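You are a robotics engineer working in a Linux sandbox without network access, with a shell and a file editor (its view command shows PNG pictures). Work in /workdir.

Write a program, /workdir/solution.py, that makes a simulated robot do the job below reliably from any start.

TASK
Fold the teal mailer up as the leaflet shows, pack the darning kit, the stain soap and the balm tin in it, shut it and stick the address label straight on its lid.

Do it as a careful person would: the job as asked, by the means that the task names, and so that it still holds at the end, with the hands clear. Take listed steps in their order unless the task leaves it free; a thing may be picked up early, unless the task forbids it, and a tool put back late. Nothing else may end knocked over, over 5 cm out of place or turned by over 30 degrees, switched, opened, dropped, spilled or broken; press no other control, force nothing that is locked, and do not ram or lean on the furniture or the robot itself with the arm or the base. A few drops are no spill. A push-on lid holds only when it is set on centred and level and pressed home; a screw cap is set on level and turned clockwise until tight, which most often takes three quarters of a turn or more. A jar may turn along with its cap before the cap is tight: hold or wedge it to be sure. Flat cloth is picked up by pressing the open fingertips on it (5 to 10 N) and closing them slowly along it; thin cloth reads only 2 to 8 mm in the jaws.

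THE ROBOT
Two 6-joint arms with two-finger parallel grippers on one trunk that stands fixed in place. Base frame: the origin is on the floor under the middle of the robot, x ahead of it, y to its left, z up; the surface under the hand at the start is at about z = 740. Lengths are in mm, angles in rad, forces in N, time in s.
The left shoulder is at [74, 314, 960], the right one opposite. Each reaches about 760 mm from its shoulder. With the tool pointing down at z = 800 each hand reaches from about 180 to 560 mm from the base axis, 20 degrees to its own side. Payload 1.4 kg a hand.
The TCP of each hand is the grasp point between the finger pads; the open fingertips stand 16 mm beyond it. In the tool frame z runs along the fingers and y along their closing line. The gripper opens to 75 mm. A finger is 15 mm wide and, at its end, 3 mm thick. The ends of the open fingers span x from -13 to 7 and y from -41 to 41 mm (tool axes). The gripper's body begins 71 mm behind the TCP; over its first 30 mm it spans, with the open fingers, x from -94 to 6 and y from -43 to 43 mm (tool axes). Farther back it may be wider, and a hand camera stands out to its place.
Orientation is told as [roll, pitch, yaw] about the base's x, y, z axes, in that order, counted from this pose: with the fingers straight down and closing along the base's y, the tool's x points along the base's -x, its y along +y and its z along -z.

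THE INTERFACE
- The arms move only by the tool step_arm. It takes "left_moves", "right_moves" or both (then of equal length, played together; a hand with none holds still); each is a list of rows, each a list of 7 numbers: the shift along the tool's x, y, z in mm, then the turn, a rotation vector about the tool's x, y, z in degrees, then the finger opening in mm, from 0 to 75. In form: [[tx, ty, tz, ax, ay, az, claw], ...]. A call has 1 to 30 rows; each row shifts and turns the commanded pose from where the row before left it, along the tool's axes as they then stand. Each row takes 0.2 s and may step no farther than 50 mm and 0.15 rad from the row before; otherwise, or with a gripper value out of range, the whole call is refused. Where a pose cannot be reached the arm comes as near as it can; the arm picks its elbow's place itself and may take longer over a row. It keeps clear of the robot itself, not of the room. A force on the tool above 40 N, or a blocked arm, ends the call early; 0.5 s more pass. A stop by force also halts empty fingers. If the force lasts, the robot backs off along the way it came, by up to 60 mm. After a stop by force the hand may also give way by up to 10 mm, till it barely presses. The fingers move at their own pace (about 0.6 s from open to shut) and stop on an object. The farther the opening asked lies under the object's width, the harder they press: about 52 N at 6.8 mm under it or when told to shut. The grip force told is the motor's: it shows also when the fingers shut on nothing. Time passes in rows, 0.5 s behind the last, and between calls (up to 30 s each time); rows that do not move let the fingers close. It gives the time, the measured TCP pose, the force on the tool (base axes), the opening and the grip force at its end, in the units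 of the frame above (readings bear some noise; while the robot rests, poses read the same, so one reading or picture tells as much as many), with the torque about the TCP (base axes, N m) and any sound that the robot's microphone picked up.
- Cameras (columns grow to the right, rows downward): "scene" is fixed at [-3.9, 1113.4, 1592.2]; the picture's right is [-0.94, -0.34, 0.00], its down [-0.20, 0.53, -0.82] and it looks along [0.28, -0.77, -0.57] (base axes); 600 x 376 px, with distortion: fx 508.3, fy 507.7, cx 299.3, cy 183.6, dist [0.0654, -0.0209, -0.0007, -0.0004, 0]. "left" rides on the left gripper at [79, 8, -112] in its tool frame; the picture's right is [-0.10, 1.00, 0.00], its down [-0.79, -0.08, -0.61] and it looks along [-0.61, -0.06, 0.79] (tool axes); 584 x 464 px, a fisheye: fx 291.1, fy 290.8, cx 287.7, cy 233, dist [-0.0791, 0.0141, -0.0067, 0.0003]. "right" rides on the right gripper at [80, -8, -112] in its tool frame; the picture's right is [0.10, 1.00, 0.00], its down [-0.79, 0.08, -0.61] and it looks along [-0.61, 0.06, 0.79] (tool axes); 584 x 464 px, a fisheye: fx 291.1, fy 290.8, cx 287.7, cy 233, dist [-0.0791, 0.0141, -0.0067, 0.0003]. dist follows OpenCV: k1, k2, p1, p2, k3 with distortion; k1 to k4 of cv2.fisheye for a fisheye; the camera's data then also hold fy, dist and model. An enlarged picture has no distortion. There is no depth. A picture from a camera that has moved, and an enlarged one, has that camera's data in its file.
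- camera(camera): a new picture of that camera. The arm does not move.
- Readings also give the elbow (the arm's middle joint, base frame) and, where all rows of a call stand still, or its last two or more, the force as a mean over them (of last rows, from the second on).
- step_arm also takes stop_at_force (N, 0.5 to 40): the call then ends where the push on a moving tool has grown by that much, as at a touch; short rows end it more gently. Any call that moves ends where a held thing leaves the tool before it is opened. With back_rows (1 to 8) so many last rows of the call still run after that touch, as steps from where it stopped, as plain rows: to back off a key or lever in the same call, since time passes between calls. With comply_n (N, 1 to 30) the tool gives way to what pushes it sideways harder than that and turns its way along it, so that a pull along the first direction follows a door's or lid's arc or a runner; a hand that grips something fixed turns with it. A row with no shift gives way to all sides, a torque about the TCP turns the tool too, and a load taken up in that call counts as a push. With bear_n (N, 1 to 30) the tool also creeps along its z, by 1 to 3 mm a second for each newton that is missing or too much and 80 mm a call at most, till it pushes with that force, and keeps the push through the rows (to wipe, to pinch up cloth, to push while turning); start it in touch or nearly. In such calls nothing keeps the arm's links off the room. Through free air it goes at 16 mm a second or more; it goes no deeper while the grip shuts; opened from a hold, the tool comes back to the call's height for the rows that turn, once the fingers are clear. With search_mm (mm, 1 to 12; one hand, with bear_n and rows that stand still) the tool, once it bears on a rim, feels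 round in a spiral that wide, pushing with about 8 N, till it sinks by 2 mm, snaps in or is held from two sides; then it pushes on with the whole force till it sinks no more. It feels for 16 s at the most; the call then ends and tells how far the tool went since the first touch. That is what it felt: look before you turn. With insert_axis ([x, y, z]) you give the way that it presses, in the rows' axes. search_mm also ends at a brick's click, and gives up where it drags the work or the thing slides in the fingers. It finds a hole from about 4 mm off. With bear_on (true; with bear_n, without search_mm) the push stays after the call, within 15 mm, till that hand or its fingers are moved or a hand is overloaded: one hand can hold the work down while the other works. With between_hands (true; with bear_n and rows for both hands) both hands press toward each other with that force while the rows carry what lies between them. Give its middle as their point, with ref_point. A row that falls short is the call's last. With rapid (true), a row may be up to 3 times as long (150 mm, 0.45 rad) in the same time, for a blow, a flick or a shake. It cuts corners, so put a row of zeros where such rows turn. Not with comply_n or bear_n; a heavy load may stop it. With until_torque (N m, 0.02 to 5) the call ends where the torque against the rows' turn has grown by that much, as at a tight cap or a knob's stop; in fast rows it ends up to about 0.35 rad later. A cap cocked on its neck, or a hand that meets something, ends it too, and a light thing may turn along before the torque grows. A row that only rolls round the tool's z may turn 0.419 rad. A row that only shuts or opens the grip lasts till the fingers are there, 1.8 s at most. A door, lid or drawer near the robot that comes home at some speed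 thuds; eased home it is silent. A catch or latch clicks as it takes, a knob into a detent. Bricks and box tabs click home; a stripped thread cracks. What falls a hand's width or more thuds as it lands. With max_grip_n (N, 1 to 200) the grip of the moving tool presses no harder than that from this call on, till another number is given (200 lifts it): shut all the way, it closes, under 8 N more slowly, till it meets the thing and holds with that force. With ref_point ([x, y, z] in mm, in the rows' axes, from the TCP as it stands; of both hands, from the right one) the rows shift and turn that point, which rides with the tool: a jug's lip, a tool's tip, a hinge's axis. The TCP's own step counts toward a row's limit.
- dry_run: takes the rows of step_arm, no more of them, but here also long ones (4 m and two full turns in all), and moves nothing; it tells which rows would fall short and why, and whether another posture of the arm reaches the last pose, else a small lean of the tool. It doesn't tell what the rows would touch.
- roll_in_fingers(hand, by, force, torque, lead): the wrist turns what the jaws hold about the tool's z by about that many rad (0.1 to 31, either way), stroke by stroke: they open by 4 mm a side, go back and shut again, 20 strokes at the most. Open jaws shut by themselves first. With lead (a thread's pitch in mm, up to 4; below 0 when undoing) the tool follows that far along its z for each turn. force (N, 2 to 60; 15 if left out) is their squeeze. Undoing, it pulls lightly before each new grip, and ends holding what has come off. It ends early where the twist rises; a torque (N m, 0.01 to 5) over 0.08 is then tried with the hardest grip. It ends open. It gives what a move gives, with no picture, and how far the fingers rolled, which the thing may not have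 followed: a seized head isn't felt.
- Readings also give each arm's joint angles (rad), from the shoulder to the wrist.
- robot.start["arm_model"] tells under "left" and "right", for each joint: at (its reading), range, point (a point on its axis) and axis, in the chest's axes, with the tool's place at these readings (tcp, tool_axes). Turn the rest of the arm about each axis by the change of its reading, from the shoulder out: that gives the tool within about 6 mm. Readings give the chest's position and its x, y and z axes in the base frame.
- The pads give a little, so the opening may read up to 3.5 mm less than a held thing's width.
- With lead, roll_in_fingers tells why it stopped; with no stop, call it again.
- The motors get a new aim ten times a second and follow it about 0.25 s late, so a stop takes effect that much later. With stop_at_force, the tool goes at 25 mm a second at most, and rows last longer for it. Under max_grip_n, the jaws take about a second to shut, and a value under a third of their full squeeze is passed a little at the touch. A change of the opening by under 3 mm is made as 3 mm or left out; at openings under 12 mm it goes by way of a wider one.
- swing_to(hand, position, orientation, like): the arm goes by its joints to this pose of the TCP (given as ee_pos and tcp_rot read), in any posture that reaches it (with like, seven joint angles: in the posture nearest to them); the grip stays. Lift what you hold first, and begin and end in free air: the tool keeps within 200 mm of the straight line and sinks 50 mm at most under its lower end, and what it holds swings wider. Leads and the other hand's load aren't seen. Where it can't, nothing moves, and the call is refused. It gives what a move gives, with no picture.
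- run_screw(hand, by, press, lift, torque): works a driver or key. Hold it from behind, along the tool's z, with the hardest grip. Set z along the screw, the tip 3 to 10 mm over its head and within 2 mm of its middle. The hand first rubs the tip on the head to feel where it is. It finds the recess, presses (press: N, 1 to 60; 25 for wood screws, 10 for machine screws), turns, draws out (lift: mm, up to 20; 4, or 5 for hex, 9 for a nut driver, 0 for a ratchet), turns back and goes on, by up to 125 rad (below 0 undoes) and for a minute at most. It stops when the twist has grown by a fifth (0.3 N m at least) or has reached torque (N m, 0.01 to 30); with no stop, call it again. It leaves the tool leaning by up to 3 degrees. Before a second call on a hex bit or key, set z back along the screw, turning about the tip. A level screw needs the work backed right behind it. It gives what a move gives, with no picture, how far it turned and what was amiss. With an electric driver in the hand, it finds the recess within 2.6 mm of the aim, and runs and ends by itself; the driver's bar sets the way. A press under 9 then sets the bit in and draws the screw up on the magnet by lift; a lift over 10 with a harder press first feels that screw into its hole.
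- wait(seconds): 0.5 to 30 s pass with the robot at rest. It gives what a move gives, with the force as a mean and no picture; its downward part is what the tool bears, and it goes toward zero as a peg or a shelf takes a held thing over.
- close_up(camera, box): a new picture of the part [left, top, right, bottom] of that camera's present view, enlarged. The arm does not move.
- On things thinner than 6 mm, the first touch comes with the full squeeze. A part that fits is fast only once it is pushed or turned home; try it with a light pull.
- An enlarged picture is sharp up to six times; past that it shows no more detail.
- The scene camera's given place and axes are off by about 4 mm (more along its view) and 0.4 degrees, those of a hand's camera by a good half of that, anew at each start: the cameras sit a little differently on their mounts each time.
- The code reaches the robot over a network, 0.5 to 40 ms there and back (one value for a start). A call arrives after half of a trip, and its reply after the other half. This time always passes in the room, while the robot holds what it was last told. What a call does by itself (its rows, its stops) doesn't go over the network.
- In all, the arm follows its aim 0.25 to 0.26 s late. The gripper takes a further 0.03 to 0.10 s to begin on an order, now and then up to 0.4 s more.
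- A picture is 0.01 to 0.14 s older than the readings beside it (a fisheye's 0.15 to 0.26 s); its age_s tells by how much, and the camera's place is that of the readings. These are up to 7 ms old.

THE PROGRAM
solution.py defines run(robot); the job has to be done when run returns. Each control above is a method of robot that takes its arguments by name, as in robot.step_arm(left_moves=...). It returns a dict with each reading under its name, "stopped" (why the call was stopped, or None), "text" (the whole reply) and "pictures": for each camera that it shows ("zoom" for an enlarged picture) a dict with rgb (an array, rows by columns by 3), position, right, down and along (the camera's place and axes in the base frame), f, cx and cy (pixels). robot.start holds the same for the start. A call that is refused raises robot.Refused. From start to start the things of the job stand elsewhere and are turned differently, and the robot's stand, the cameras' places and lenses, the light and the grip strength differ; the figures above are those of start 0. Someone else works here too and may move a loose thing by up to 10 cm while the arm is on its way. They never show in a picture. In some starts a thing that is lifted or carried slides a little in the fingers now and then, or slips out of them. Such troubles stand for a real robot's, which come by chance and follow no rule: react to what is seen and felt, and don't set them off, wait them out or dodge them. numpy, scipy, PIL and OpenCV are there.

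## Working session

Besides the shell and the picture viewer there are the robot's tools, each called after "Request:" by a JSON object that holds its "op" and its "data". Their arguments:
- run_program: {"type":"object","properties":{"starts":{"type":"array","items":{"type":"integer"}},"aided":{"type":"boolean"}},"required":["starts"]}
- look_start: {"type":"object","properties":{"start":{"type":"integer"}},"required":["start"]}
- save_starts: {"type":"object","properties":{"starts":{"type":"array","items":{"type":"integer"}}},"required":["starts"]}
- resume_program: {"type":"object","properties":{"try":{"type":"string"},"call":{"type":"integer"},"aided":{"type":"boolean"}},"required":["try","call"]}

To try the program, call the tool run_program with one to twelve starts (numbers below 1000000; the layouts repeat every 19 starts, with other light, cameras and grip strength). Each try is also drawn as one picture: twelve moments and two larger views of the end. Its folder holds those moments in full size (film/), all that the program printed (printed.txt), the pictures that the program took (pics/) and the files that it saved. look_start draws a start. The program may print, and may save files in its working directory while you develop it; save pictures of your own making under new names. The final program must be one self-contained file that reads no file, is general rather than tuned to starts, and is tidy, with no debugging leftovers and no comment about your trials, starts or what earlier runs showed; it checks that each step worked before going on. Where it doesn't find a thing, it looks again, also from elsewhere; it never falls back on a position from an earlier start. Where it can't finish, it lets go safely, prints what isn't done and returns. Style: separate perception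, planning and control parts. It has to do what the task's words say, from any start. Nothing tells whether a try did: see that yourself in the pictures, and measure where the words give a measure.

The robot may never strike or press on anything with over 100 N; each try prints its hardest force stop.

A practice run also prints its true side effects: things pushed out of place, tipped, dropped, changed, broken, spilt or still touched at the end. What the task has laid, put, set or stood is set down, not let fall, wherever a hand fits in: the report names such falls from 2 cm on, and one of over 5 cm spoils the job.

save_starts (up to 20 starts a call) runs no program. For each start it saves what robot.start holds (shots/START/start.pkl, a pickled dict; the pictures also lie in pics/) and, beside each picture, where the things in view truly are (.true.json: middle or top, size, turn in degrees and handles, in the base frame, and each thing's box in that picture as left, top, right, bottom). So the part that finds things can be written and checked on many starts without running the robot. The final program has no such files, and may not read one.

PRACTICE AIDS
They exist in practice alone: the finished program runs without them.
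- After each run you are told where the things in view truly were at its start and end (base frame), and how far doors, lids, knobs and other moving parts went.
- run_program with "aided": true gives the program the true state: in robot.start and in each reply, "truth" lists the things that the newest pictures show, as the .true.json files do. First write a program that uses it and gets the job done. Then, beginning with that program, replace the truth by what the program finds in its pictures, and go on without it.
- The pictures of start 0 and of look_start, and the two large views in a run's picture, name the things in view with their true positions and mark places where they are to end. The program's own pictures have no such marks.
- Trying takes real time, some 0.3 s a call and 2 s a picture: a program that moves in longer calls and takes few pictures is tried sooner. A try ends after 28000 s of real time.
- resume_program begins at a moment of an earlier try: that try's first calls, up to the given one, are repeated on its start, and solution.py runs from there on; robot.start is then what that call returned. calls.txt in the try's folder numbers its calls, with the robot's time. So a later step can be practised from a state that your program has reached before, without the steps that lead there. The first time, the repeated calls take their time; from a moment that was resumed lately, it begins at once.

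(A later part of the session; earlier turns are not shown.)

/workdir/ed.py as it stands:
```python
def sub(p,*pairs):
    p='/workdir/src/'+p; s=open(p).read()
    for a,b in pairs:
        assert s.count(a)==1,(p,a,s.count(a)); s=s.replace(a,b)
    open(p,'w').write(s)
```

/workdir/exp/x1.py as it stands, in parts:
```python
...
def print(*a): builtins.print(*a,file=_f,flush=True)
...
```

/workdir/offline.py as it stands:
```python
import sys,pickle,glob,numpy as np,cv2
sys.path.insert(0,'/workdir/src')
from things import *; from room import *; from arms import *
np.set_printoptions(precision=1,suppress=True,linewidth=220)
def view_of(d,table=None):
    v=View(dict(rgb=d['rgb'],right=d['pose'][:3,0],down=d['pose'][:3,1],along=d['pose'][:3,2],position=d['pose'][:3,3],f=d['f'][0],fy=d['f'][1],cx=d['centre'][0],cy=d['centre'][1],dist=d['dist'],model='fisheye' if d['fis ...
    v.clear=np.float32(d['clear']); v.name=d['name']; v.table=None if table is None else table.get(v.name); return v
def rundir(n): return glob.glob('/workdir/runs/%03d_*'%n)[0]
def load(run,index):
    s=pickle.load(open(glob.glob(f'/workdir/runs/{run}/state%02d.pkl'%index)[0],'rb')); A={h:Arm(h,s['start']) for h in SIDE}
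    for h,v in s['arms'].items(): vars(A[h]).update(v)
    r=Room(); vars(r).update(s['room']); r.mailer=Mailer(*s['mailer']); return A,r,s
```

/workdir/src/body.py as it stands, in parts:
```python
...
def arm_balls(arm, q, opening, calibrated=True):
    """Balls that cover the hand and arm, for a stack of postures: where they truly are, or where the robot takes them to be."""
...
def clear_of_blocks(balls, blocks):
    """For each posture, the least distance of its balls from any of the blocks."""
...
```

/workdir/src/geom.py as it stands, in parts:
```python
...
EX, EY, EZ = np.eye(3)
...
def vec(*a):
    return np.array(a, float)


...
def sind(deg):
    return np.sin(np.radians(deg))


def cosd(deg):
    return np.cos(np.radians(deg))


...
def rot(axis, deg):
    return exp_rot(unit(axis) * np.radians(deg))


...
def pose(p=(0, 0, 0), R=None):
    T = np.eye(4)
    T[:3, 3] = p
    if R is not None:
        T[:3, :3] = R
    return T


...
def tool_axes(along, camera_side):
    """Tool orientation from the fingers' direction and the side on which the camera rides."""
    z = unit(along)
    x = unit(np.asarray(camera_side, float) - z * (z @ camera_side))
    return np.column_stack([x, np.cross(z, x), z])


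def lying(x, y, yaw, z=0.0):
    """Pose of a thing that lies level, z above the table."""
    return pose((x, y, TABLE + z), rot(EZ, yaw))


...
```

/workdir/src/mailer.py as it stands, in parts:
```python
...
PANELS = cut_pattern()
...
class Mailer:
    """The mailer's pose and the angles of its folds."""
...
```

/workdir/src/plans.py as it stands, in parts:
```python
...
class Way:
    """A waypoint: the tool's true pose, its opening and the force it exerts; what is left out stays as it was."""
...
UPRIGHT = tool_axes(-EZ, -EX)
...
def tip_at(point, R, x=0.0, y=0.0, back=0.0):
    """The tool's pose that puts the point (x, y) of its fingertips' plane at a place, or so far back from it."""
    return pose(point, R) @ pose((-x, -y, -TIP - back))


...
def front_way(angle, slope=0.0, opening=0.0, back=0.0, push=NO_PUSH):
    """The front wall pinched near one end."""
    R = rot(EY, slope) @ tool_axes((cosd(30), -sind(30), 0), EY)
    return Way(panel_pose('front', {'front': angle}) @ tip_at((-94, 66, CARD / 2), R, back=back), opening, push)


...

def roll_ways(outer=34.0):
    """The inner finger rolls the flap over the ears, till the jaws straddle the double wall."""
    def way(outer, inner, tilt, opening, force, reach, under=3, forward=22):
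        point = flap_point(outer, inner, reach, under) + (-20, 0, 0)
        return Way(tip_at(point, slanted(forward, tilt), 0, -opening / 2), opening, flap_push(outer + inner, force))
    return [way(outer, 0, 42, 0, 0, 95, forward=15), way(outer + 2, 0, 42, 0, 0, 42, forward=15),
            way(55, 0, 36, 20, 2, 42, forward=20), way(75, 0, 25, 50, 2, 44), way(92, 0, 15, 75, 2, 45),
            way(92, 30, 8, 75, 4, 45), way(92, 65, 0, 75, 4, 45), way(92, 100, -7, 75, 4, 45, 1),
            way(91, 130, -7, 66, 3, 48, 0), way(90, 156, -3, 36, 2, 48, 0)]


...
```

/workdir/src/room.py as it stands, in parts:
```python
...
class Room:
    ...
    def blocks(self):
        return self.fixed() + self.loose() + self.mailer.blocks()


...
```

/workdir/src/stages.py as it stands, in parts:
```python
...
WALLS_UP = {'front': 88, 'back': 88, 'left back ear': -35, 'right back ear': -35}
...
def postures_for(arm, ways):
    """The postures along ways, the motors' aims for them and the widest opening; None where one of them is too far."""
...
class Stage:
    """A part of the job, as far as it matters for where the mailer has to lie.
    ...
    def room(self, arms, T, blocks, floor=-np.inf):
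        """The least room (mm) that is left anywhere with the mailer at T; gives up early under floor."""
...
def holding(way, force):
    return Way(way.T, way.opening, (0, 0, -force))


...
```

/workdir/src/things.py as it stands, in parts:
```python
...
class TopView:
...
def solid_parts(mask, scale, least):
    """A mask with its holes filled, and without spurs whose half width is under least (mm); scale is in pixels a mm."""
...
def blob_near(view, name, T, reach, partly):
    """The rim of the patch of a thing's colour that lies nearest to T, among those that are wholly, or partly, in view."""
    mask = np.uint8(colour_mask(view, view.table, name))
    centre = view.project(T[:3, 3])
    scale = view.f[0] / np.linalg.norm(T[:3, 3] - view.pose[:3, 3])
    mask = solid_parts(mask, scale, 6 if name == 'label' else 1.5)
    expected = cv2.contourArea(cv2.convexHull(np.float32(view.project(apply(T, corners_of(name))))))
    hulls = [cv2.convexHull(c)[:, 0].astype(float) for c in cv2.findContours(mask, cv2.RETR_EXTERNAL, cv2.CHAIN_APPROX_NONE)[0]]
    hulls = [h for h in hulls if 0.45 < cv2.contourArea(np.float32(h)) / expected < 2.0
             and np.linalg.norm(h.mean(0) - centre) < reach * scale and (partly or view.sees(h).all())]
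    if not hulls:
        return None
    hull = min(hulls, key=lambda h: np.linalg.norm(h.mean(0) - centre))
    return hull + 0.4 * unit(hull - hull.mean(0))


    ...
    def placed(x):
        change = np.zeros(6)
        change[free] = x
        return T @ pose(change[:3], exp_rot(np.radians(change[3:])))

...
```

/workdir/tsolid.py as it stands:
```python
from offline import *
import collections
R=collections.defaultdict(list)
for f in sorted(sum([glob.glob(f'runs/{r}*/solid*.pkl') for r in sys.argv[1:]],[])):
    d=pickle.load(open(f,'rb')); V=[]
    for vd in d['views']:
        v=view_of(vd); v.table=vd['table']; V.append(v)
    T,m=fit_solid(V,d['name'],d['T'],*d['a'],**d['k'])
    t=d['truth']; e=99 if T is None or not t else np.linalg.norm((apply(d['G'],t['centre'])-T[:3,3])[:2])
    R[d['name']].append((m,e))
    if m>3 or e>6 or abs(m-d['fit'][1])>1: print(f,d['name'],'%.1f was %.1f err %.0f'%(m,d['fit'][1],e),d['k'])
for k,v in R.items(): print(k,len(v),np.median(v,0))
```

Request:
{"op": "resume_program", "data": {"try": "106_start7", "call": 147, "aided": true}}

```text
start 7: the program ran to its end; ended at 469 s after 60 calls; force stops 0; side effects: care parcel front is still touched; picture: runs/107_start7/film.png
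truly, at the start (base frame, mm): teal mailer middle [406.0, 30.0, 741.0], turned -70.0 degrees; darning kit middle [538.0, 412.0, 748.0], turned -142.0 degrees; teal mailer inside top [409.0, 32.0, 743.0], turned -70.0 degrees; stain soap middle [440.0, 423.0, 748.0], turned -103.0 degrees; balm tin middle [676.0, 329.0, 748.0], turned 122.0 degrees; address label middle [544.0, -217.0, 815.0], turned -110.0 degrees; teal mailer front wall middle [313.0, -2.0, 741.0], turned to 0.0 degrees (shut 90.0, open 0.0); teal mailer right front ear middle [357.0, -123.0, 741.0], turned to -0.0 degrees (shut 90.0, open 0.0); teal mailer left front ear middle [271.0, 119.0, 741.0], turned to -0.0 degrees (shut 90.0, open 0.0); teal mailer left inner wall middle [335.0, 230.0, 741.0], turned to 0.0 degrees (shut 90.0, open 0.0); teal mailer left wall top middle [347.0, 195.0, 741.0], turned to 0.0 degrees (shut 90.0, open 0.0); teal mailer right outer wall middle [451.0, -99.0, 741.0], turned to 0.0 degrees (shut 90.0, open 0.0); teal mailer left outer wall middle [360.0, 160.0, 741.0], turned to 0.0 degrees (shut 90.0, open 0.0); teal mailer right wall top middle [464.0, -134.0, 741.0], turned to 0.0 degrees (shut 90.0, open 0.0); teal mailer left back ear middle [454.0, 184.0, 741.0], turned to 0.0 degrees (shut 90.0, open 0.0); teal mailer right inner wall middle [476.0, -169.0, 741.0], turned to 0.0 degrees (shut 90.0, open 0.0)
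truly, at the end (base frame, mm): teal mailer middle [406.0, 2.0, 741.0], turned -97.0 degrees; darning kit middle [538.0, 412.0, 748.0], turned -142.0 degrees; teal mailer inside top [410.0, 1.0, 743.0], turned -97.0 degrees; stain soap middle [440.0, 423.0, 748.0], turned -103.0 degrees; balm tin middle [371.0, 592.0, 748.0], turned 162.0 degrees; address label middle [544.0, -217.0, 815.0], turned -110.0 degrees; teal mailer right front ear middle [326.0, -118.0, 774.0], turned to 1.0 degrees (shut 90.0, open 0.0); teal mailer front wall middle [341.0, 10.0, 775.0], turned to 86.2 degrees (shut 90.0, open 0.0); teal mailer left lid wing middle [482.0, 111.0, 873.0], turned to 10.0 degrees (shut 90.0, open 0.0); teal mailer left back ear middle [454.0, 100.0, 775.0], turned to 83.0 degrees (shut 90.0, open 0.0); teal mailer left inner wall middle [427.0, 172.0, 792.0], turned to 53.4 degrees (shut 90.0, open 0.0); teal mailer right outer wall middle [390.0, -135.0, 742.0], turned to 0.2 degrees (shut 90.0, open 0.0); teal mailer left front ear middle [350.0, 138.0, 774.0], turned to -11.3 degrees (shut 90.0, open 0.0); teal mailer left outer wall middle [422.0, 138.0, 748.0], turned to 11.0 degrees (shut 90.0, open 0.0); teal mailer lid middle [473.0, -6.0, 872.0], turned to -0.8 degrees (shut 90.0, open 0.0); teal mailer left wall top middle [427.0, 173.0, 757.0], turned to 31.4 degrees (shut 90.0, open 0.0)
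truly, parts that move: teal mailer front wall turns from 90 (shut) to 0 (open) degrees: 0 at the start, 0 to 89.1 on the way, 86.2 at the end; teal mailer right front ear turns from 90 (shut) to 0 (open) degrees: -0 at the start, -0 to 1.8 on the way, 1 at the end; teal mailer left front ear turns from 90 (shut) to 0 (open) degrees: -0 at the start, -44.4 to 153.1 on the way, -11.3 at the end; teal mailer left inner wall turns from 90 (shut) to 0 (open) degrees: 0 at the start, 0 to 111.8 on the way, 53.4 at the end; teal mailer left wall top turns from 90 (shut) to 0 (open) degrees: 0 at the start, 0 to 81.1 on the way, 31.4 at the end; teal mailer right outer wall turns from 90 (shut) to 0 (open) degrees: 0 at the start, 0 to 2.4 on the way, 0.2 at the end; teal mailer left outer wall turns from 90 (shut) to 0 (open) degrees: 0 at the start, -0.2 to 90.4 on the way, 11 at the end; teal mailer right wall top turns from 90 (shut) to 0 (open) degrees: 0 at the start, 0 to 0.9 on the way, 0.8 at the end
```

```bash
cd /workdir && head -24 runs/107_start7/log.txt | cut -c1-190; python3 sm.py $(ls runs/106_start17/solid* | head -2) runs/105_start5/solid048.pkl >/dev/null; grep -n "def lock_wall" -A20 solution.py | grep -n "mover.go" | cut -c1-60
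```

```text
== 8 roll_wall('left',) call 147 t=324 TRUE 409,1,-9 t0 F87 B82 lw10 rbe-33
    @2175 c149 l tip[-18.  93.  36.] lag[3. 2. 6.] a1 w36.2 409,1,-9 t0 F87 B83 lfe90 lbe89 lo89 lt81 li69
    @2176 c150 l tip[-19.  98.  34.] lag[2. 3. 2.] a1 w8.4 409,1,-9 t0 F87 lfe90 lbe90 lw10 lo90 lt68 li112
== 9 lock_wall('left',) call 150 t=338 TRUE 409,1,-9 t0 F87 lfe90 lbe90 lw10 lo90 lt68 li112
    @2194 c152 l tip[-18.  96.  35.] lag[ 2. -2.  4.] a1 w20.0 409,1,-9 t0 F87 lfe90 lbe89 lw10 lo89 lt66 li98
   STOP call 153 stopped in row 1 (left hand): the held thing left the tool; the commanded pose is now the measured one [] _move:42<lock_wall:2195<_run_code:88<_run_module_as_main:203
    @2195 c154 l tip[-17.  99.  35.] lag[3. 2. 4.] a1 w8.8 410,2,-8 t0 F86 lfe90 lbe90 lw10 lo90 lt69 li111
    @2196 c155 l tip[-18. 100.  32.] lag[ 1.  3. 13.] a1 w8.8 410,2,-8 t0 F86 lfe90 lbe90 lw10 lo90 lt69 li111
    @2194 c156 l tip[-23.  96.  26.] lag[-3. -1. -4.] a1 w20.2 410,2,-8 t0 F86 B84 lfe90 lbe90 lo89 lt65 li103
    @2195 c157 l tip[-23.  99.  26.] lag[-4.  2. -4.] a1 w8.8 410,2,-8 t0 F86 lfe90 lbe90 lw10 lo90 lt70 li110
    @2196 c158 l tip[-25. 100.  24.] lag[-5.  3.  6.] a1 w8.8 410,2,-8 t0 F86 lfe90 lbe90 lw10 lo90 lt70 li110
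    @2197 c159 l tip[-23.  96.  26.] lag[ 2. -3.  2.] a1 w29.6 410,2,-8 t0 F86 B84 lfe90 lbe89 lo89 lt66 li97
    @2198 c160 l tip[-5. 92. 83.] lag[-0. -0.  3.] a0 w0.0 410,2,-8 t0 F86 lfe89 lbe87 lw10 lo51 lt42 li67
    @2200 c161 l tip[-7. 93. 73.] lag[-2.  0.  2.] a1 w0.0 410,2,-8 t0 F86 lfe89 lbe90 lw10 lo51 lt46 li72
    @2200 c162 l tip[-8. 93. 71.] lag[-3.  0.  0.] a1 w0.0 410,2,-8 t0 F86 lfe89 lbe91 lw10 lo52 lt46 li72
    @2200 c163 l tip[-11.  93.  68.] lag[-6. -0. -3.] a1 w0.0 410,2,-8 t0 F86 lfe91 lbe96 lw10 lo54 lt41 li77
    @2201 c164 l tip[-8. 90. 97.] lag[-3. -2. -4.] a1 w0.0 410,2,-8 t0 F86 lfe91 lbe87 lw10 lo52 lt41 li66
    @2204 c165 l tip[-18. 100.  66.] lag[ 2.  3. 35.] a1 w36.2 410,2,-8 t0 F86 lfe90 lbe82 lw10 lo45 lt55 li64
    @2194 c166 l tip[-18. 103.  63.] lag[ 2.  6. 32.] a2 w34.4 410,2,-8 t0 F86 lfe90 lbe84 lw10 lo42 lt57 li64
    @2195 c167 l tip[-17. 105.  62.] lag[ 2.  9. 31.] a2 w34.0 410,2,-8 t0 F86 lfe90 lbe84 lw10 lo39 lt58 li64
    @2196 c168 l tip[-21. 133.  28.] lag[ 0. 35. 10.] a7 w33.2 410,1,-9 t0 F89 lfe63 lbe83 lw10 lt61 li73
    @2194 c169 l tip[-20. 131.  31.] lag[ 2. 34.  1.] a7 w33.2 410,1,-9 t0 F89 lfe63 lbe83 lw10 lt62 li72
    @2195 c170 l tip[-20. 131.  31.] lag[ 2. 34.  1.] a7 w33.2 410,1,-9 t0 F88 lfe63 lbe83 lw10 lt62 li72
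    @2196 c171 l tip[-21. 133.  28.] lag[ 0. 35. 10.] a8 w33.2 410,1,-9 t0 F89 lfe62 lbe83 lw10 lt57 li77
8:2194-                    self.mover.go(hand, placed(T, han
9:2195-                    self.mover.go(hand, Way(opening=0
10:2196-                    self.mover.go(hand, placed(T, ha
11:2197-            self.mover.go(hand, [Way(arm.pose, push=
12:2198-            self.mover.go(hand, placed(T, hand, [wal
14:2200-                self.mover.go(hand, placed(T, hand, 
15:2201-            self.mover.go(hand, placed(T, hand, [Way
18:2204-            self.mover.go(hand, placed(T, hand, [wal
```

View /workdir/v/a.png

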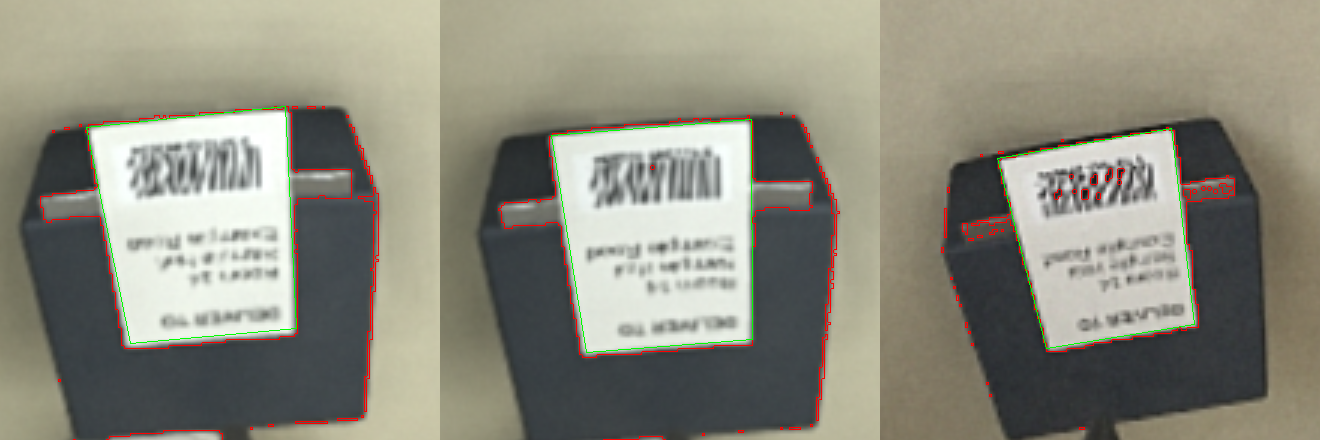

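```bash
cd /workdir && python3 - <<'E'
from ed import sub
sub('things.py',("""    mask = solid_parts(mask, scale, 6 if name == 'label' else 1.5)
""","""    if name == 'label':
        grey, middle = view.rgb.mean(-1), mask & cv2.circle(np.zeros_like(mask), np.int32(centre).tolist(), int(60 * scale), 1, -1)
        mask &= grey > 0.72 * np.percentile(grey[middle > 0] if middle.any() else grey, 80)
    mask = solid_parts(mask, scale, 4 if name == 'label' else 1.5)
"""))
sub('plans.py',('''def roll_ways(''','''def nudge_lid_ways():
    """The rear finger pushes the lid forward by its edge, so that the back wall comes to rest upright."""
    R = rot(EX, -35) @ UPRIGHT @ rot(EZ, 90)
    return [Way(tip_at((x, 84, 135), R, back=back), 60) for x, back in ((68, 110), (68, 0), (8, 0), (60, 0), (60, 110))]


def roll_ways('''))
E
python3 tsolid.py 104 105 106
cat > /tmp/g6.py <<'E'
import sys; sys.path.insert(0,'/workdir'); sys.path.insert(0,'/tmp')
from offline import *
import stages; from stages import *
from why import why
A,r,s=load('106_start7',8)
far=[(pose((2000,0,0)),vec(1,1,1))]
folds=WALLS_UP|{'left outer':38,'left front ear':90,'left back ear':90}
res=[]
for pitch in (20,30,40,50):
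 for sg in (1,-1):
  for yaw in (-15,0,15):
   for z in (135,160):
    R=rot(EZ,-yaw)@tool_axes((0,-cosd(pitch),-sind(pitch)),(0,0,sg))
    ways=[Way(tip_at((x,88,z),R,back=back),60) for x,back in ((68,100),(68,0),(8,0))]
    st=Stage((0,0,0),(folds,{'right':[holding(front_way(90),14)],'left':ways}))
    row=[st.room(A,lying(*p),far) for p in ((409,1,-9),(400,10,-6),(390,36,-5),(420,0,-12))]
    m=Mailer(lying(409,1,-9),folds); q=postures_for(A['left'],placed(m.T,'left',ways))
    if q: row.append(clear_of_blocks(arm_balls(A['left'],q[0],60),[b for b,n in zip(m.blocks(),PANELS) if n not in('lid','left wing','tuck')]).min())
    res.append((round(min(row)),pitch,sg,yaw,z,np.round(row)))
res.sort(key=lambda x:-x[0])
for x in res[:10]: print(x)
E
python3 /tmp/g6.py; grep -n "def tool_axes" -A6 src/geom.py
```

```text
runs/105_start0/solid263.pkl stain soap 3.2 was 3.3 err 2 {'partly': True}
runs/105_start6/solid048.pkl label inf was inf err 99 {}
runs/106_start17/solid048.pkl label 0.8 was 6.6 err 3 {}
runs/106_start17/solid052.pkl label 0.6 was 4.6 err 3 {}
runs/106_start17/solid056.pkl label inf was inf err 99 {}
runs/106_start4/solid345.pkl label 0.6 was 3.5 err 2 {'partly': True}
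runs/106_start4/solid353.pkl label 1.9 was 1.7 err 8 {'partly': True}
darning kit 22 [1.6 2.7]
stain soap 26 [1.6 1.9]
balm tin 24 [2.  2.2]
label 19 [0.6 3.4]
(29, 40, -1, -15, 135, array([36., 41., 38., 29., 51.]))
(27, 30, -1, -15, 135, array([36., 36., 35., 33., 27.]))
(27, 30, -1, -15, 160, array([36., 36., 35., 27., 50.]))
(25, 20, -1, -15, 160, array([25., 25., 25., 25., 25.]))
(23, 40, -1, -15, 160, array([31., 35., 33., 23., 75.]))
(22, 50, -1, -15, 135, array([29., 34., 33., 22., 66.]))
(15, 50, -1, -15, 160, array([23., 28., 27., 15., 91.]))
(9, 40, 1, -15, 135, array([12.,  9., 14., 16., 24.]))
(9, 40, 1, -15, 160, array([12.,  9., 14., 16., 48.]))
(9, 50, 1, -15, 135, array([12.,  9., 13., 16., 42.]))
96:def tool_axes(along, camera_side):
97-    """Tool orientation from the fingers' direction and the side on which the camera rides."""
98-    z = unit(along)
99-    x = unit(np.asarray(camera_side, float) - z * (z @ camera_side))
100-    return np.column_stack([x, np.cross(z, x), z])
101-
102-
```

```bash
cd /workdir && wc -l src/*.py && cat hooks.py verbose.txt && cat src/plans.py
```

```text
   252 src/arms.py
   127 src/body.py
    92 src/camera.py
    95 src/closing.py
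   109 src/eyes.py
   228 src/folding.py
   201 src/geom.py
    19 src/job.py
    77 src/labelling.py
    70 src/mailer.py
   153 src/outline.py
   173 src/packing.py
   345 src/plans.py
    73 src/room.py
   244 src/stages.py
    72 src/survey.py
   171 src/things.py
   128 src/worker.py
  2629 total
LAST = 9
_cal = Eyes.calibrate
def _calibrate(s, sightings, blank):
    T, size = _cal(s, sightings, blank); U = SPY.thing('teal mailer')
    say('calib', len(sightings), 'worst', np.sort(size)[-3:], 'gauge', _err(T, U))
    if U is not None: SPY.G = T @ inv(U)
    return T, size
Eyes.calibrate = _calibrate
def _dump(v): return dict(name=v.name, rgb=v.rgb, pose=v.pose, clear=v.clear > .5, f=v.f, centre=v.centre, dist=v.dist, fisheye=v.fisheye)
_acc = Worker.accept; NFIT = [0]
def _accept(s, fit, spread):
    U = SPY.thing('teal mailer'); f = SPY.folds(); NFIT[0] += 1
    say('  fit%d c%d v%d sup %.2f n%d' % (NFIT[0], SPY.calls, len(fit.views), fit.support, fit.hits.sum()), 'err', _err(fit.mailer.T, U),
        ' '.join('%s%.0f~%.0f/%s' % (_abbr(k), fit.mailer.folds[k], d, '%.0f' % f[k] if k in f else '?') for k, d in zip(fit.loose, fit.doubt[6:])), _where()[8:44])
    return _acc(s, fit, spread)
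Worker.accept = _accept
_fm = fit_mailer; NFM = [0]
def fit_mailer(views, guess, spread, loose):
    fit = _fm(views, guess, spread, loose)
    if SPY.job.room.feeder is not None:
        NFM[0] += 1; pickle.dump(dict(views=[_dump(v) for v in views], guess=(guess.T, guess.folds), spread=spread, loose=loose, fit=(fit.mailer.T, fit.mailer.folds), truth=(SPY.thing('teal mailer'), SPY.folds())), open('look%03d.pkl' % SPY.calls, 'wb'))
        if fit.support < .8 or fit.doubt[[0, 1, 5]].max() > 1: say('   weak c%d v%d sup %.2f' % (SPY.calls, len(views), fit.support), fit.doubt[[0, 1, 5]])
    return fit
_li = Packer.look_at_item
def _look_at_item(s, name, view=None):
    d = _li(s, name, view); say('  item', name, 'moved %.0f' % d, 'err', _err(s.room.items[name], SPY.thing(name), 180)); return d
Packer.look_at_item = _look_at_item
_pi = Worker.pinch
def _pinch(s, hand, a, b):
    r = _pi(s, hand, a, b); say('  pinch', hand, s.mover[hand].width, r); return r
Worker.pinch = _pinch
def after(job, spy, i):
    r = job.room
    if i == 0: say('far %.0f' % (r.far - apply(r.mailer.T, (316, 0, 0))[0]), 'label', _err(r.label, spy.thing('address label')), *['| ' + _err(T, spy.thing(n), 180) for n, T in r.items.items()])
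    if i == 1: say('  places', *['%s %.0f,%.0f,%.0f' % (k, *T[:2, 3], heading(T)) for k, T in job.places.items()])
def failed(job, spy):
    job.eyes.close_up(apply(job.room.mailer.T, (0, 0, 60)), 260)
    for h in SIDE: job.eyes.take(h)
VERBOSE = open('/workdir/verbose.txt').read().split() if os.path.exists('/workdir/verbose.txt') else []
_mv = Mover.move
def _move(s, paths, *a, **k):
    try: _mv(s, paths, *a, **k)
    finally:
        names = [f.name for f in traceback.extract_stack()]
        if any(v in names for v in VERBOSE):
            U = SPY.thing('teal mailer'); U = inv(SPY.job.room.mailer.T if U is None else U); line = [f.lineno for f in traceback.extract_stack() if f.name in VERBOSE][-1]
            say('    @%d c%d' % (line, SPY.calls), *['%s tip%s lag%s a%.0f w%.1f' % (h[0], np.round(apply(U @ s[h].pose, (0, 0, 16))), np.round(apply(U @ s[h].pose, (0, 0, 16)) - apply(U @ s[h].aim, (0, 0, 16))), gap(s[h].pose, s[h].aim)[1], s[h].width) for h in paths], SPY.brief()[5:])
Mover.move = _move
if os.path.exists('/tmp/x.py'): exec(open('/tmp/x.py').read())
if SPY.job.places:
    for _k, _s in STAGES.items(): SPY.job.places.setdefault(_k, lying(*_s.nominal))
_fsol = fit_solid
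def fit_solid(views, name, T, *a, **k):
    R, m = _fsol(views, name, T, *a, **k)
    pickle.dump(dict(views=[dict(_dump(v), table=v.table) for v in views], name=name, T=T, a=a, k=k, fit=(R, m), truth=SPY.all.get('address label' if name == 'label' else name), G=SPY.G), open('solid%03d.pkl' % SPY.calls, 'wb'))
    if name == 'label' and SPY.job.places: say('  label c%d misfit %.1f' % (SPY.calls, m), None if R is None else (np.round((inv(T) @ R)[:3, 3], 1), np.degrees(rotvec((inv(T) @ R)[:3, :3])), np.round(R[:3, 3]), round(heading(R), 1)), 'true', [(apply(SPY.G, t['centre']).round(), t['yaw'] + 90 + round(heading(SPY.G), 1), t['tilt']) for t in [SPY.all.get('address label')] if t], _where()[:40])
    return R, m
lock_wall roll_wall
import numpy as np
from geom import *
from mailer import *
from things import *


class Way:
    """A waypoint: the tool's true pose, its opening and the force it exerts; what is left out stays as it was."""

    def __init__(self, T=None, opening=None, push=None):
        self.T, self.opening, self.push = T, opening, None if push is None else np.array(push, float)

    def after(self, last):
        return Way(last.T if self.T is None else self.T, last.opening if self.opening is None else self.opening,
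                   last.push if self.push is None else self.push)

    def toward(self, other, share):
        return Way(blend(self.T, other.T, share), self.opening + share * (other.opening - self.opening),
                   self.push + share * (other.push - self.push))


# Ways are laid out in the mailer's frame for a hand that works on its left side; placed() mirrors them for the right.
UPRIGHT = tool_axes(-EZ, -EX)
NO_PUSH = (0, 0, 0)


def placed(T, hand, ways):
    """Ways in the base frame, from ways in the frame T."""
    if isinstance(ways, Way):
        return placed(T, hand, [ways])[0]
    S = np.diag([1.0, SIDE[hand], 1, 1])
    return [Way(None if w.T is None else T @ S @ w.T @ S, w.opening,
                None if w.push is None else T[:3, :3] @ S[:3, :3] @ w.push) for w in ways]


def tip_at(point, R, x=0.0, y=0.0, back=0.0):
    """The tool's pose that puts the point (x, y) of its fingertips' plane at a place, or so far back from it."""
    return pose(point, R) @ pose((-x, -y, -TIP - back))


def slanted(forward=0.0, inward=0.0, yaw=0.0):
    """The upright tool, turned by yaw and then with its fingers pointing forward and toward the mailer's middle."""
    return rot(EX, -inward) @ rot(EY, -forward) @ rot(EZ, -yaw) @ UPRIGHT


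def on_panel(name, folds, x, y, under=0.0):
    """A point of the flat blank after folding; under is its distance from the card's middle on the outer side."""
    return apply(panel_pose(name, folds), (x, y, CARD / 2 - under))


def drag_ways(turn=30.0):
    """A fingertip goes down into the corner between the side flap and the back ear, pulls there, and leaves."""
    R = tool_axes((0.3, -0.05, -1), (-cosd(turn), sind(turn), 0))
    points = (84, 172, 60), (84, 172, 15), (84, 172, -6), (70, 163, -6), (62, 162, -6), (80, 170, 0), (90, 172, 50)
    return [Way(tip_at(p, R), 0) for p in points]


def scoop_ways():
    """The outer finger pushes the wing's edge up by friction, turns its flat side under it and slides in."""
    def way(y, z, tilt, twist=0, yaw=10):
        R = rot(EZ, -yaw) @ rot(EX, -tilt) @ rot(EY, -twist) @ UPRIGHT
        return Way(tip_at((203, 150 + y, z), R, -6, 37.5), 75)
    return [way(18, 45, 12), way(13, 8, 12), way(13, -12, 12), way(-16, -10, 12),
            way(-16, 19, 12), way(-16, 19, 12, 32), way(-16, 19, 56, 32), way(-32, 12, 58, 10, -12)]


def backstop_ways():
    """A fingertip at the other wing's edge, which keeps the blank from sliding while it is scooped."""
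    return [Way(tip_at((203, 150 + y, z), slanted(22, 5), 7, -3), 0)
            for y, z in ((18, 45), (13, 8), (13, -8), (-14, -6), (13, 5), (13, 45))]


def pin_base_ways(x=0.0):
    """A fingertip holds the base down, x behind its middle."""
    R = tool_axes((0.12, -0.05, -1), (0.24 - x / 130, 0.97, 0))
    return [Way(tip_at((x, 58, z), R), 0, (0, 0, -force)) for z, force in ((45, 0), (12, 0), (2, 0), (2, 18))]


def raise_lid_way(angle, back=0.0):
    """The outer finger under the lid, with lid and back wall at an angle."""
    turn, slope = np.interp(angle, (30, 90), (-12, 28)), np.interp(angle, (0, 70, 100), (32, 10, 0))
    y, depth = (np.interp(angle, (10, 20), pair) for pair in ((115, 76), (32, 14)))
    R = rot(EZ, -turn) @ rot(EX, slope - 90) @ UPRIGHT
    point = (np.interp(angle, (10, 60), (197, 194)), y, -1.5 - depth * np.tan(np.radians(slope)))
    return Way(panel_pose('back', {'back': angle}) @ tip_at(point, R, 0, 17.5, back), 35)


LID_GRIP = tip_at((194, 76, 0), rot(EZ, -33) @ rot(EX, -90) @ UPRIGHT)


def lid_way(back, lid=0.0, grip=LID_GRIP, tilt=0.0, opening=0.0, push=NO_PUSH):
    """The lid pinched from the side; tilt rocks the mailer backward, so that its front comes off the table."""
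    return Way(rocked(tilt) @ panel_pose('lid', {'back': back, 'lid': lid}) @ grip, opening, push)


def rocked(tilt):
    return hinge((112, 0, 0), EY, tilt)


def press_back_way(angle, under=0.0, force=0.0):
    """A fingertip on the outside of the back wall, which leans in over the base."""
    R = tool_axes((0.05, -0.21, -1), (-0.82, 0.57, 0))
    return Way(tip_at(on_panel('back', {'back': angle}, 120, 40, under + 1.5), R), 0, (-0.25 * force, 0, -force))


def front_way(angle, slope=0.0, opening=0.0, back=0.0, push=NO_PUSH):
    """The front wall pinched near one end."""
    R = rot(EY, slope) @ tool_axes((cosd(30), -sind(30), 0), EY)
    return Way(panel_pose('front', {'front': angle}) @ tip_at((-94, 66, CARD / 2), R, back=back), opening, push)


def ear_way(wall, angle, reach=42.0, z=14.0, off=7.0):
    """A fingertip on the outside of an ear of the upright front or back wall."""
    if wall == 'front':
        s, R = -1, tool_axes((0.176, -0.839, -1), (-0.94, 0.342, 0))
    else:
        yaw, forward, inward = (np.interp(angle, (35, 90, 110, 130, 150, 165), values) for values in (
            (0, 42, 52, 54, 60, 72), (15, 21, 24, 38, 48, 48), (52, 46, 48, 52, 50, 43)))
        s, R = 1, rot(EY, -forward) @ slanted(0, inward, -yaw)
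    point = (s * (64 - reach * sind(angle) + off * cosd(angle)), 100 + reach * cosd(angle) + off * sind(angle), z)
    return Way(tip_at(point, R), 0)


def ear_ways(wall):
    """The ways to an ear, through its fold (far beyond square, since it springs back) and away again."""
    if wall == 'front':
        approach = [ear_way(wall, -45, 90, 90), ear_way(wall, -45, 75, 30), ear_way(wall, -45, 54)]
        fold = [ear_way(wall, a) for a in (-10, 20, 50, 75, 100, 125, 145, 165)]
    else:
        round_it = [Way(tip_at(p, slanted(15, 52)), 0)
                    for p in ((60, 230, 60), (138, 190, 25), (135, 135, 12), (100, 138, 12), (72, 143, 12))]
        approach = round_it[:3]
        fold = round_it[3:] + [ear_way(wall, a, z=12 if a < 40 else 14) for a in (15, 35, 50, 75, 100, 125, 145, 162)]
    away = [ear_way(wall, a) for a in (135, 110, 85)] + [ear_way(wall, 70, off=15), ear_way(wall, 70, 60, 70, 70)]
    return approach, fold, away


def flap_point(outer, inner, reach, under):
    """A point on the outside of the inner wall; inner is the sum of the two creases on the wall's top."""
    folds = {'left outer': outer, 'left top': inner / 2, 'left inner': inner / 2}
    return on_panel('left inner', folds, 0, 178 + reach, under + 1.5)


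def flap_push(angle, force):
    return 0, -force * sind(angle), force * cosd(angle)


def under_flap_ways(hand):
    """The outer finger goes under the side flap, while the other hand tips the mailer."""
    R, (x, low) = rot(EZ, 15) @ slanted(10, 52), ((-28, 12) if hand == 'left' else (-10, 33))
    return [Way(tip_at(p, R, 0, 37.5), 75) for p in ((x, 270, 100), (x, 262, low), (x, 225, low), (-14, 198, 33))]


def raise_flap_ways():
    """The ways that break the outer wall's crease, and those that lead away."""
    def way(outer, tilt, x, reach, forward, force):
        R = rot(EY, -forward) @ slanted(0, tilt)
        return Way(tip_at(flap_point(outer, 0, reach, 2) + (x, 0, 0), R, 0, 37.5), 75, flap_push(outer, force))
    return ([way(22, 55, -12, 27, 10, 2), way(36, 55, -14, 25, 12, 3), way(55, 44, -22, 30, 24, 2),
             way(72, 32, -25, 35, 24, 2), way(92, 24, -25, 35, 24, 2)],
            [way(70, 35, -25, 40, 24, 0), way(45, 48, -25, 45, 24, 0), way(36, 50, -25, 110, 10, 0)])


def nudge_lid_ways():
    """The rear finger pushes the lid forward by its edge, so that the back wall comes to rest upright."""
    R = rot(EX, -35) @ UPRIGHT @ rot(EZ, 90)
    return [Way(tip_at((x, 84, 135), R, back=back), 60) for x, back in ((68, 110), (68, 0), (8, 0), (60, 0), (60, 110))]


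def roll_ways(outer=34.0):
    """The inner finger rolls the flap over the ears, till the jaws straddle the double wall."""
    def way(outer, inner, tilt, opening, force, reach, under=3, forward=22):
        point = flap_point(outer, inner, reach, under) + (-20, 0, 0)
        return Way(tip_at(point, slanted(forward, tilt), 0, -opening / 2), opening, flap_push(outer + inner, force))
    return [way(outer, 0, 42, 0, 0, 95, forward=15), way(outer + 2, 0, 42, 0, 0, 42, forward=15),
            way(55, 0, 36, 20, 2, 42, forward=20), way(75, 0, 25, 50, 2, 44), way(92, 0, 15, 75, 2, 45),
            way(92, 30, 8, 75, 4, 45), way(92, 65, 0, 75, 4, 45), way(92, 100, -7, 75, 4, 45, 1),
            way(91, 130, -7, 66, 3, 48, 0), way(90, 156, -3, 36, 2, 48, 0)]


def wall_way(z, opening=None, push=NO_PUSH, x=-20.0, y=99.5, forward=22.0):
    """The jaws over the double side wall."""
    return Way(tip_at((x, y, z), slanted(forward)), opening, push)


def wall_top_way(z, force=0.0):
    """A fingertip across the inner edge of the double wall's top."""
    return Way(tip_at((-5, 95.5, z), slanted(22, 8, -55)), 0, (0, 0, -force))


def wall_hold_way(z=35.0, opening=None):
    return wall_way(z, opening, x=-22, forward=27)


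def tuck_twist_way(lid, tuck, lean, opening=10.0, back=0.0):
    """The tuck flap between the fingers, whose tips lie at its crease."""
    point = on_panel('tuck', {'back': 90, 'lid': lid, 'tuck': tuck}, 257, 30)
    return Way(tip_at(point, rot(EY, -lean) @ rot(EX, -30) @ tool_axes(-EZ, EY), back=back), opening)


def tuck_twist_ways():
    way = tuck_twist_way
    return ([way(0, 0, 10, 40, 70), way(0, 0, 10, 40), way(0, 0, 8, 14)],
            [way(-3, 20, 28), way(-6, 50, 54), way(-10, 75, 75), way(-12, 95, 93)],
            [way(-5, 70, 68), way(0, 50, 52, 30), way(0, 50, 52, 30, 85)])


def wing_twist_ways():
    """The wing between the fingers, whose tips lie at its crease: the ways in, through the twist and out."""
    def way(angle, lead=0, opening=10, back=0):
        T, pitch = panel_pose('left wing', {'back': 90, 'left wing': angle}), np.interp(angle, (0, 70), (30, 17))
        R = T[:3, :3] @ rot(EX, lead) @ tool_axes((-sind(pitch), -cosd(pitch), 0), -EX)
        return Way(tip_at(apply(T, (198.5, 102, CARD / 2)), R, back=back), opening)
    return ([way(0, 0, 45, 80), way(0, 0, 45)], [way(0), way(20, 6), way(55, 6), way(90, 7)],
            [way(50), way(48, 0, 30), way(48, 0, 30, 80)])


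def wing_way(lid, wing, opening, force=0.0, down=0.0, under=3.0, back=0.0):
    """One finger on the outside of the wing and the other behind the lid; shut, they lay the wing on the lid."""
    folds = {'back': 90, 'lid': lid, 'left wing': wing}
    L, low = panel_pose('lid', folds)[:3, :3], np.clip(lid / 55, 0, 1)
    pitch = 24 + 21 * low
    R = rot(EY, 3) @ L @ rot(EX, -10 * low) @ tool_axes((-sind(pitch), -cosd(pitch), 0), EX)
    point = on_panel('left wing', folds, 216.5, 92 + np.interp(wing, (130, 178), (40, 34)), under)
    push = (0, panel_pose('left wing', folds)[1, 2] * force, -down)
    return Way(tip_at(point, R, 0, np.sign(R[:, 1] @ L[:, 2]) * opening / 2, back), opening, push)


def wing_fold_ways(wing=48.0):
    return ([wing_way(3, wing - 3, 50, under=15, back=45), wing_way(3, wing - 3, 50, under=15), wing_way(3, wing, 50, under=10)],
            [wing_way(3, *w) for w in ((65, 58, 1.5), (90, 60, 3), (110, 56, 4), (130, 42, 4), (155, 22, 2), (178, 0, 0))])


def wing_release_ways(lid):
    return [wing_way(lid, *w) for w in ((155, 24), (130, 46), (100, 62), (80, 62))] + [wing_way(lid, 80, 62, back=60)]


def lower_lid_way(lid, inward, down):
    way = wing_way(lid, 178, 0, down=down)
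    return Way(way.T, 0, way.push - inward * vec(cosd(lid), 0, sind(lid)))


def across_lid(lean):
    return rot(EY, -lean) @ rot(EX, -22) @ tool_axes(-EZ, EY)


def knee_way(lid, tuck, opening, lean, force=0.0, down=0.0, up=0.0):
    """One finger on the outside of the tuck flap and the other behind the lid."""
    folds, R = {'back': 90, 'lid': lid, 'tuck': tuck}, across_lid(lean)
    push = panel_pose('tuck', folds)[:3, 2] * force - down * EZ
    return Way(tip_at(on_panel('tuck', folds, 295, 25, 3) + up * EZ, R, 0, -np.sign(R[0, 1]) * opening / 2), opening, push)


def knee_grip_way(lid, tuck=114.0, down=4.0, along=62.0):
    """The jaws across the corner between the tuck flap and the lid, with the rear finger so far along the lid."""
    folds = {'back': 90, 'lid': lid, 'tuck': tuck}
    span = on_panel('tuck', folds, 295, 0, 3) - on_panel('lid', folds, 132.5 + along, 0, 3)
    return knee_way(lid, tuck, np.linalg.norm(span), -np.degrees(np.arctan2(span[2], -span[0])), down=down)


def knee_ways(lid, tuck):
    """The ways to the tuck flap of the half lowered lid, those that fold it, and those that lead it into the box."""
    return ([knee_way(lid, tuck, 72, 0, up=up) for up in (50, 8)],
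            [knee_way(lid, *w) for w in ((55, 72, 0, 2), (75, 75, 0, 3.5), (95, 75, -2, 5), (110, 72, -5, 5.5))],
            [knee_grip_way(a) for a in (lid, 52, 60, 68)])


def press_lid_way(lid, opening=0.0, force=0.0, under=3.0, lean=10.0, along=100.0):
    """The rear finger on the lid, so far along it."""
    R = across_lid(lean)
    point = on_panel('lid', {'back': 90, 'lid': lid}, 132.5 + along, 25, under)
    return Way(tip_at(point, R, 0, np.sign(R[0, 1]) * opening / 2), opening, (0, 0, -force))


def lid_down_ways():
    """The front finger lets the tuck flap go, while the rear one pushes the lid on down."""
    return [press_lid_way(lid, 75, force, under, lean, 62) for lid, force, under, lean in (
        (73, 6, 3, 4), (82, 9, 3, -6), (90, 13, 3, -10), (90, 0, 3, -10), (90, 0, 50, -5))]


LID_TOP = 70.0
# In the order of packing: where the item is set down in the box, and the hand's leans that fit in there.
PACKING = {'darning kit': (pose((0, 30, CARD)), (27, 23, 32)),
           'stain soap': (pose((0, -26, CARD)), (27, 23, 32)),
           'balm tin': (pose((8, -4, CARD + 4), rot(EZ, -70) @ rot(EX, 10)), (20, 16, 25))}
CLEAR_OF_WINGS = 76.0


def item_way(lean, z, opening=None, yaw=0.0):
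    """The jaws across an item, in the item's frame, with the item z above its place."""
    return Way(tip_at((0, 0, z + 3 + 7 * abs(sind(lean))), rot(EZ, yaw) @ slanted(lean)), opening)


def shove_ways(y, width):
    """The shut fingertips go down beside an item that lies at y in the box, and push it toward its wall."""
    start, end = abs(y) - width / 2 - 15, CLEAR_OF_WINGS - width - 4
    points = (start, 90), (start, 30), (start, CARD + 2), (end, CARD + 2), (end - 10, 12), (end - 14, 90)
    return [Way(tip_at((3, np.sign(y) * p, z), slanted(27)), 0) for p, z in points]


def rake_ways(size, lean):
    """The parted fingertips go down behind an item and draw it nearer; x runs away from the arm."""
    points = (size + 22, 60), (size + 22, 6), (size - 95, 6), (size - 75, 50)
    return [Way(tip_at((x, 0, z), slanted(lean)), 26) for x, z in points]


LABEL_BITE = 14.0
LAY_PITCH = 40.0
LABEL_ON_LID = pose((2, 0, LID_TOP - 1))


def label_way(grip, inside, z, opening=None):
    """The fingertips so far inside the label's near end, in the label's frame; grip is (pitch, turn, camera's side)."""
    pitch, turn, side = grip
    R = rot(EY, pitch) @ rot(EZ, turn) @ tool_axes(EX, side * EY)
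    return Way(tip_at((inside - LABEL[0] / 2, 0, z), R), opening)


def pick_label_ways(grip):
    """The ways to the label, those on which the shutting jaws bend its end up, and those that peel it off."""
    bent = 30 - LABEL_BITE
    return ([label_way(grip, -30, 45, 30), label_way(grip, -15, 0, 30), label_way(grip, 15, 0, 30)],
            [label_way(grip, 30 - bent * cosd(grip[0]), bent * sind(grip[0]) - 2, 6), Way(opening=0)],
            [label_way(grip, inside, z) for inside, z in ((24, 25), (32, 48), (25, 90))])


def lay_label_ways(grip):
    """The label's far end meets the lid first; the held end then comes down in an arc about it."""
    grip, free = (LAY_PITCH, *grip[1:]), LABEL[0] - LABEL_BITE
    arc = [label_way(grip, LABEL[0] - np.sqrt(free ** 2 - min(z, 53) ** 2) + 2, z) for z in (90, 60, 48, 36, 22, 9)]
    return arc, [label_way(grip, LABEL_BITE, 9, 10), label_way(grip, -12, 8), label_way(grip, -14, 45)]


def held_label(grip):
    """The pose of a well held label in the tool's frame."""
    return inv(label_way((0, *grip[1:]), LABEL_BITE, 0).T)


def hold_label_way(z, force=0.0):
    """A fingertip on the label's far end, clear of the hand that lays it."""
    return Way(tip_at((30, 8, z), rot(EX, -35) @ slanted(-10, 0, -90)), 0, (0, 0, -force))


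def smooth_label_way(x, y, z, force=0.0):
    return Way(tip_at((x, y, z), slanted(12, 12)), 0, (0, 0, -force))
```

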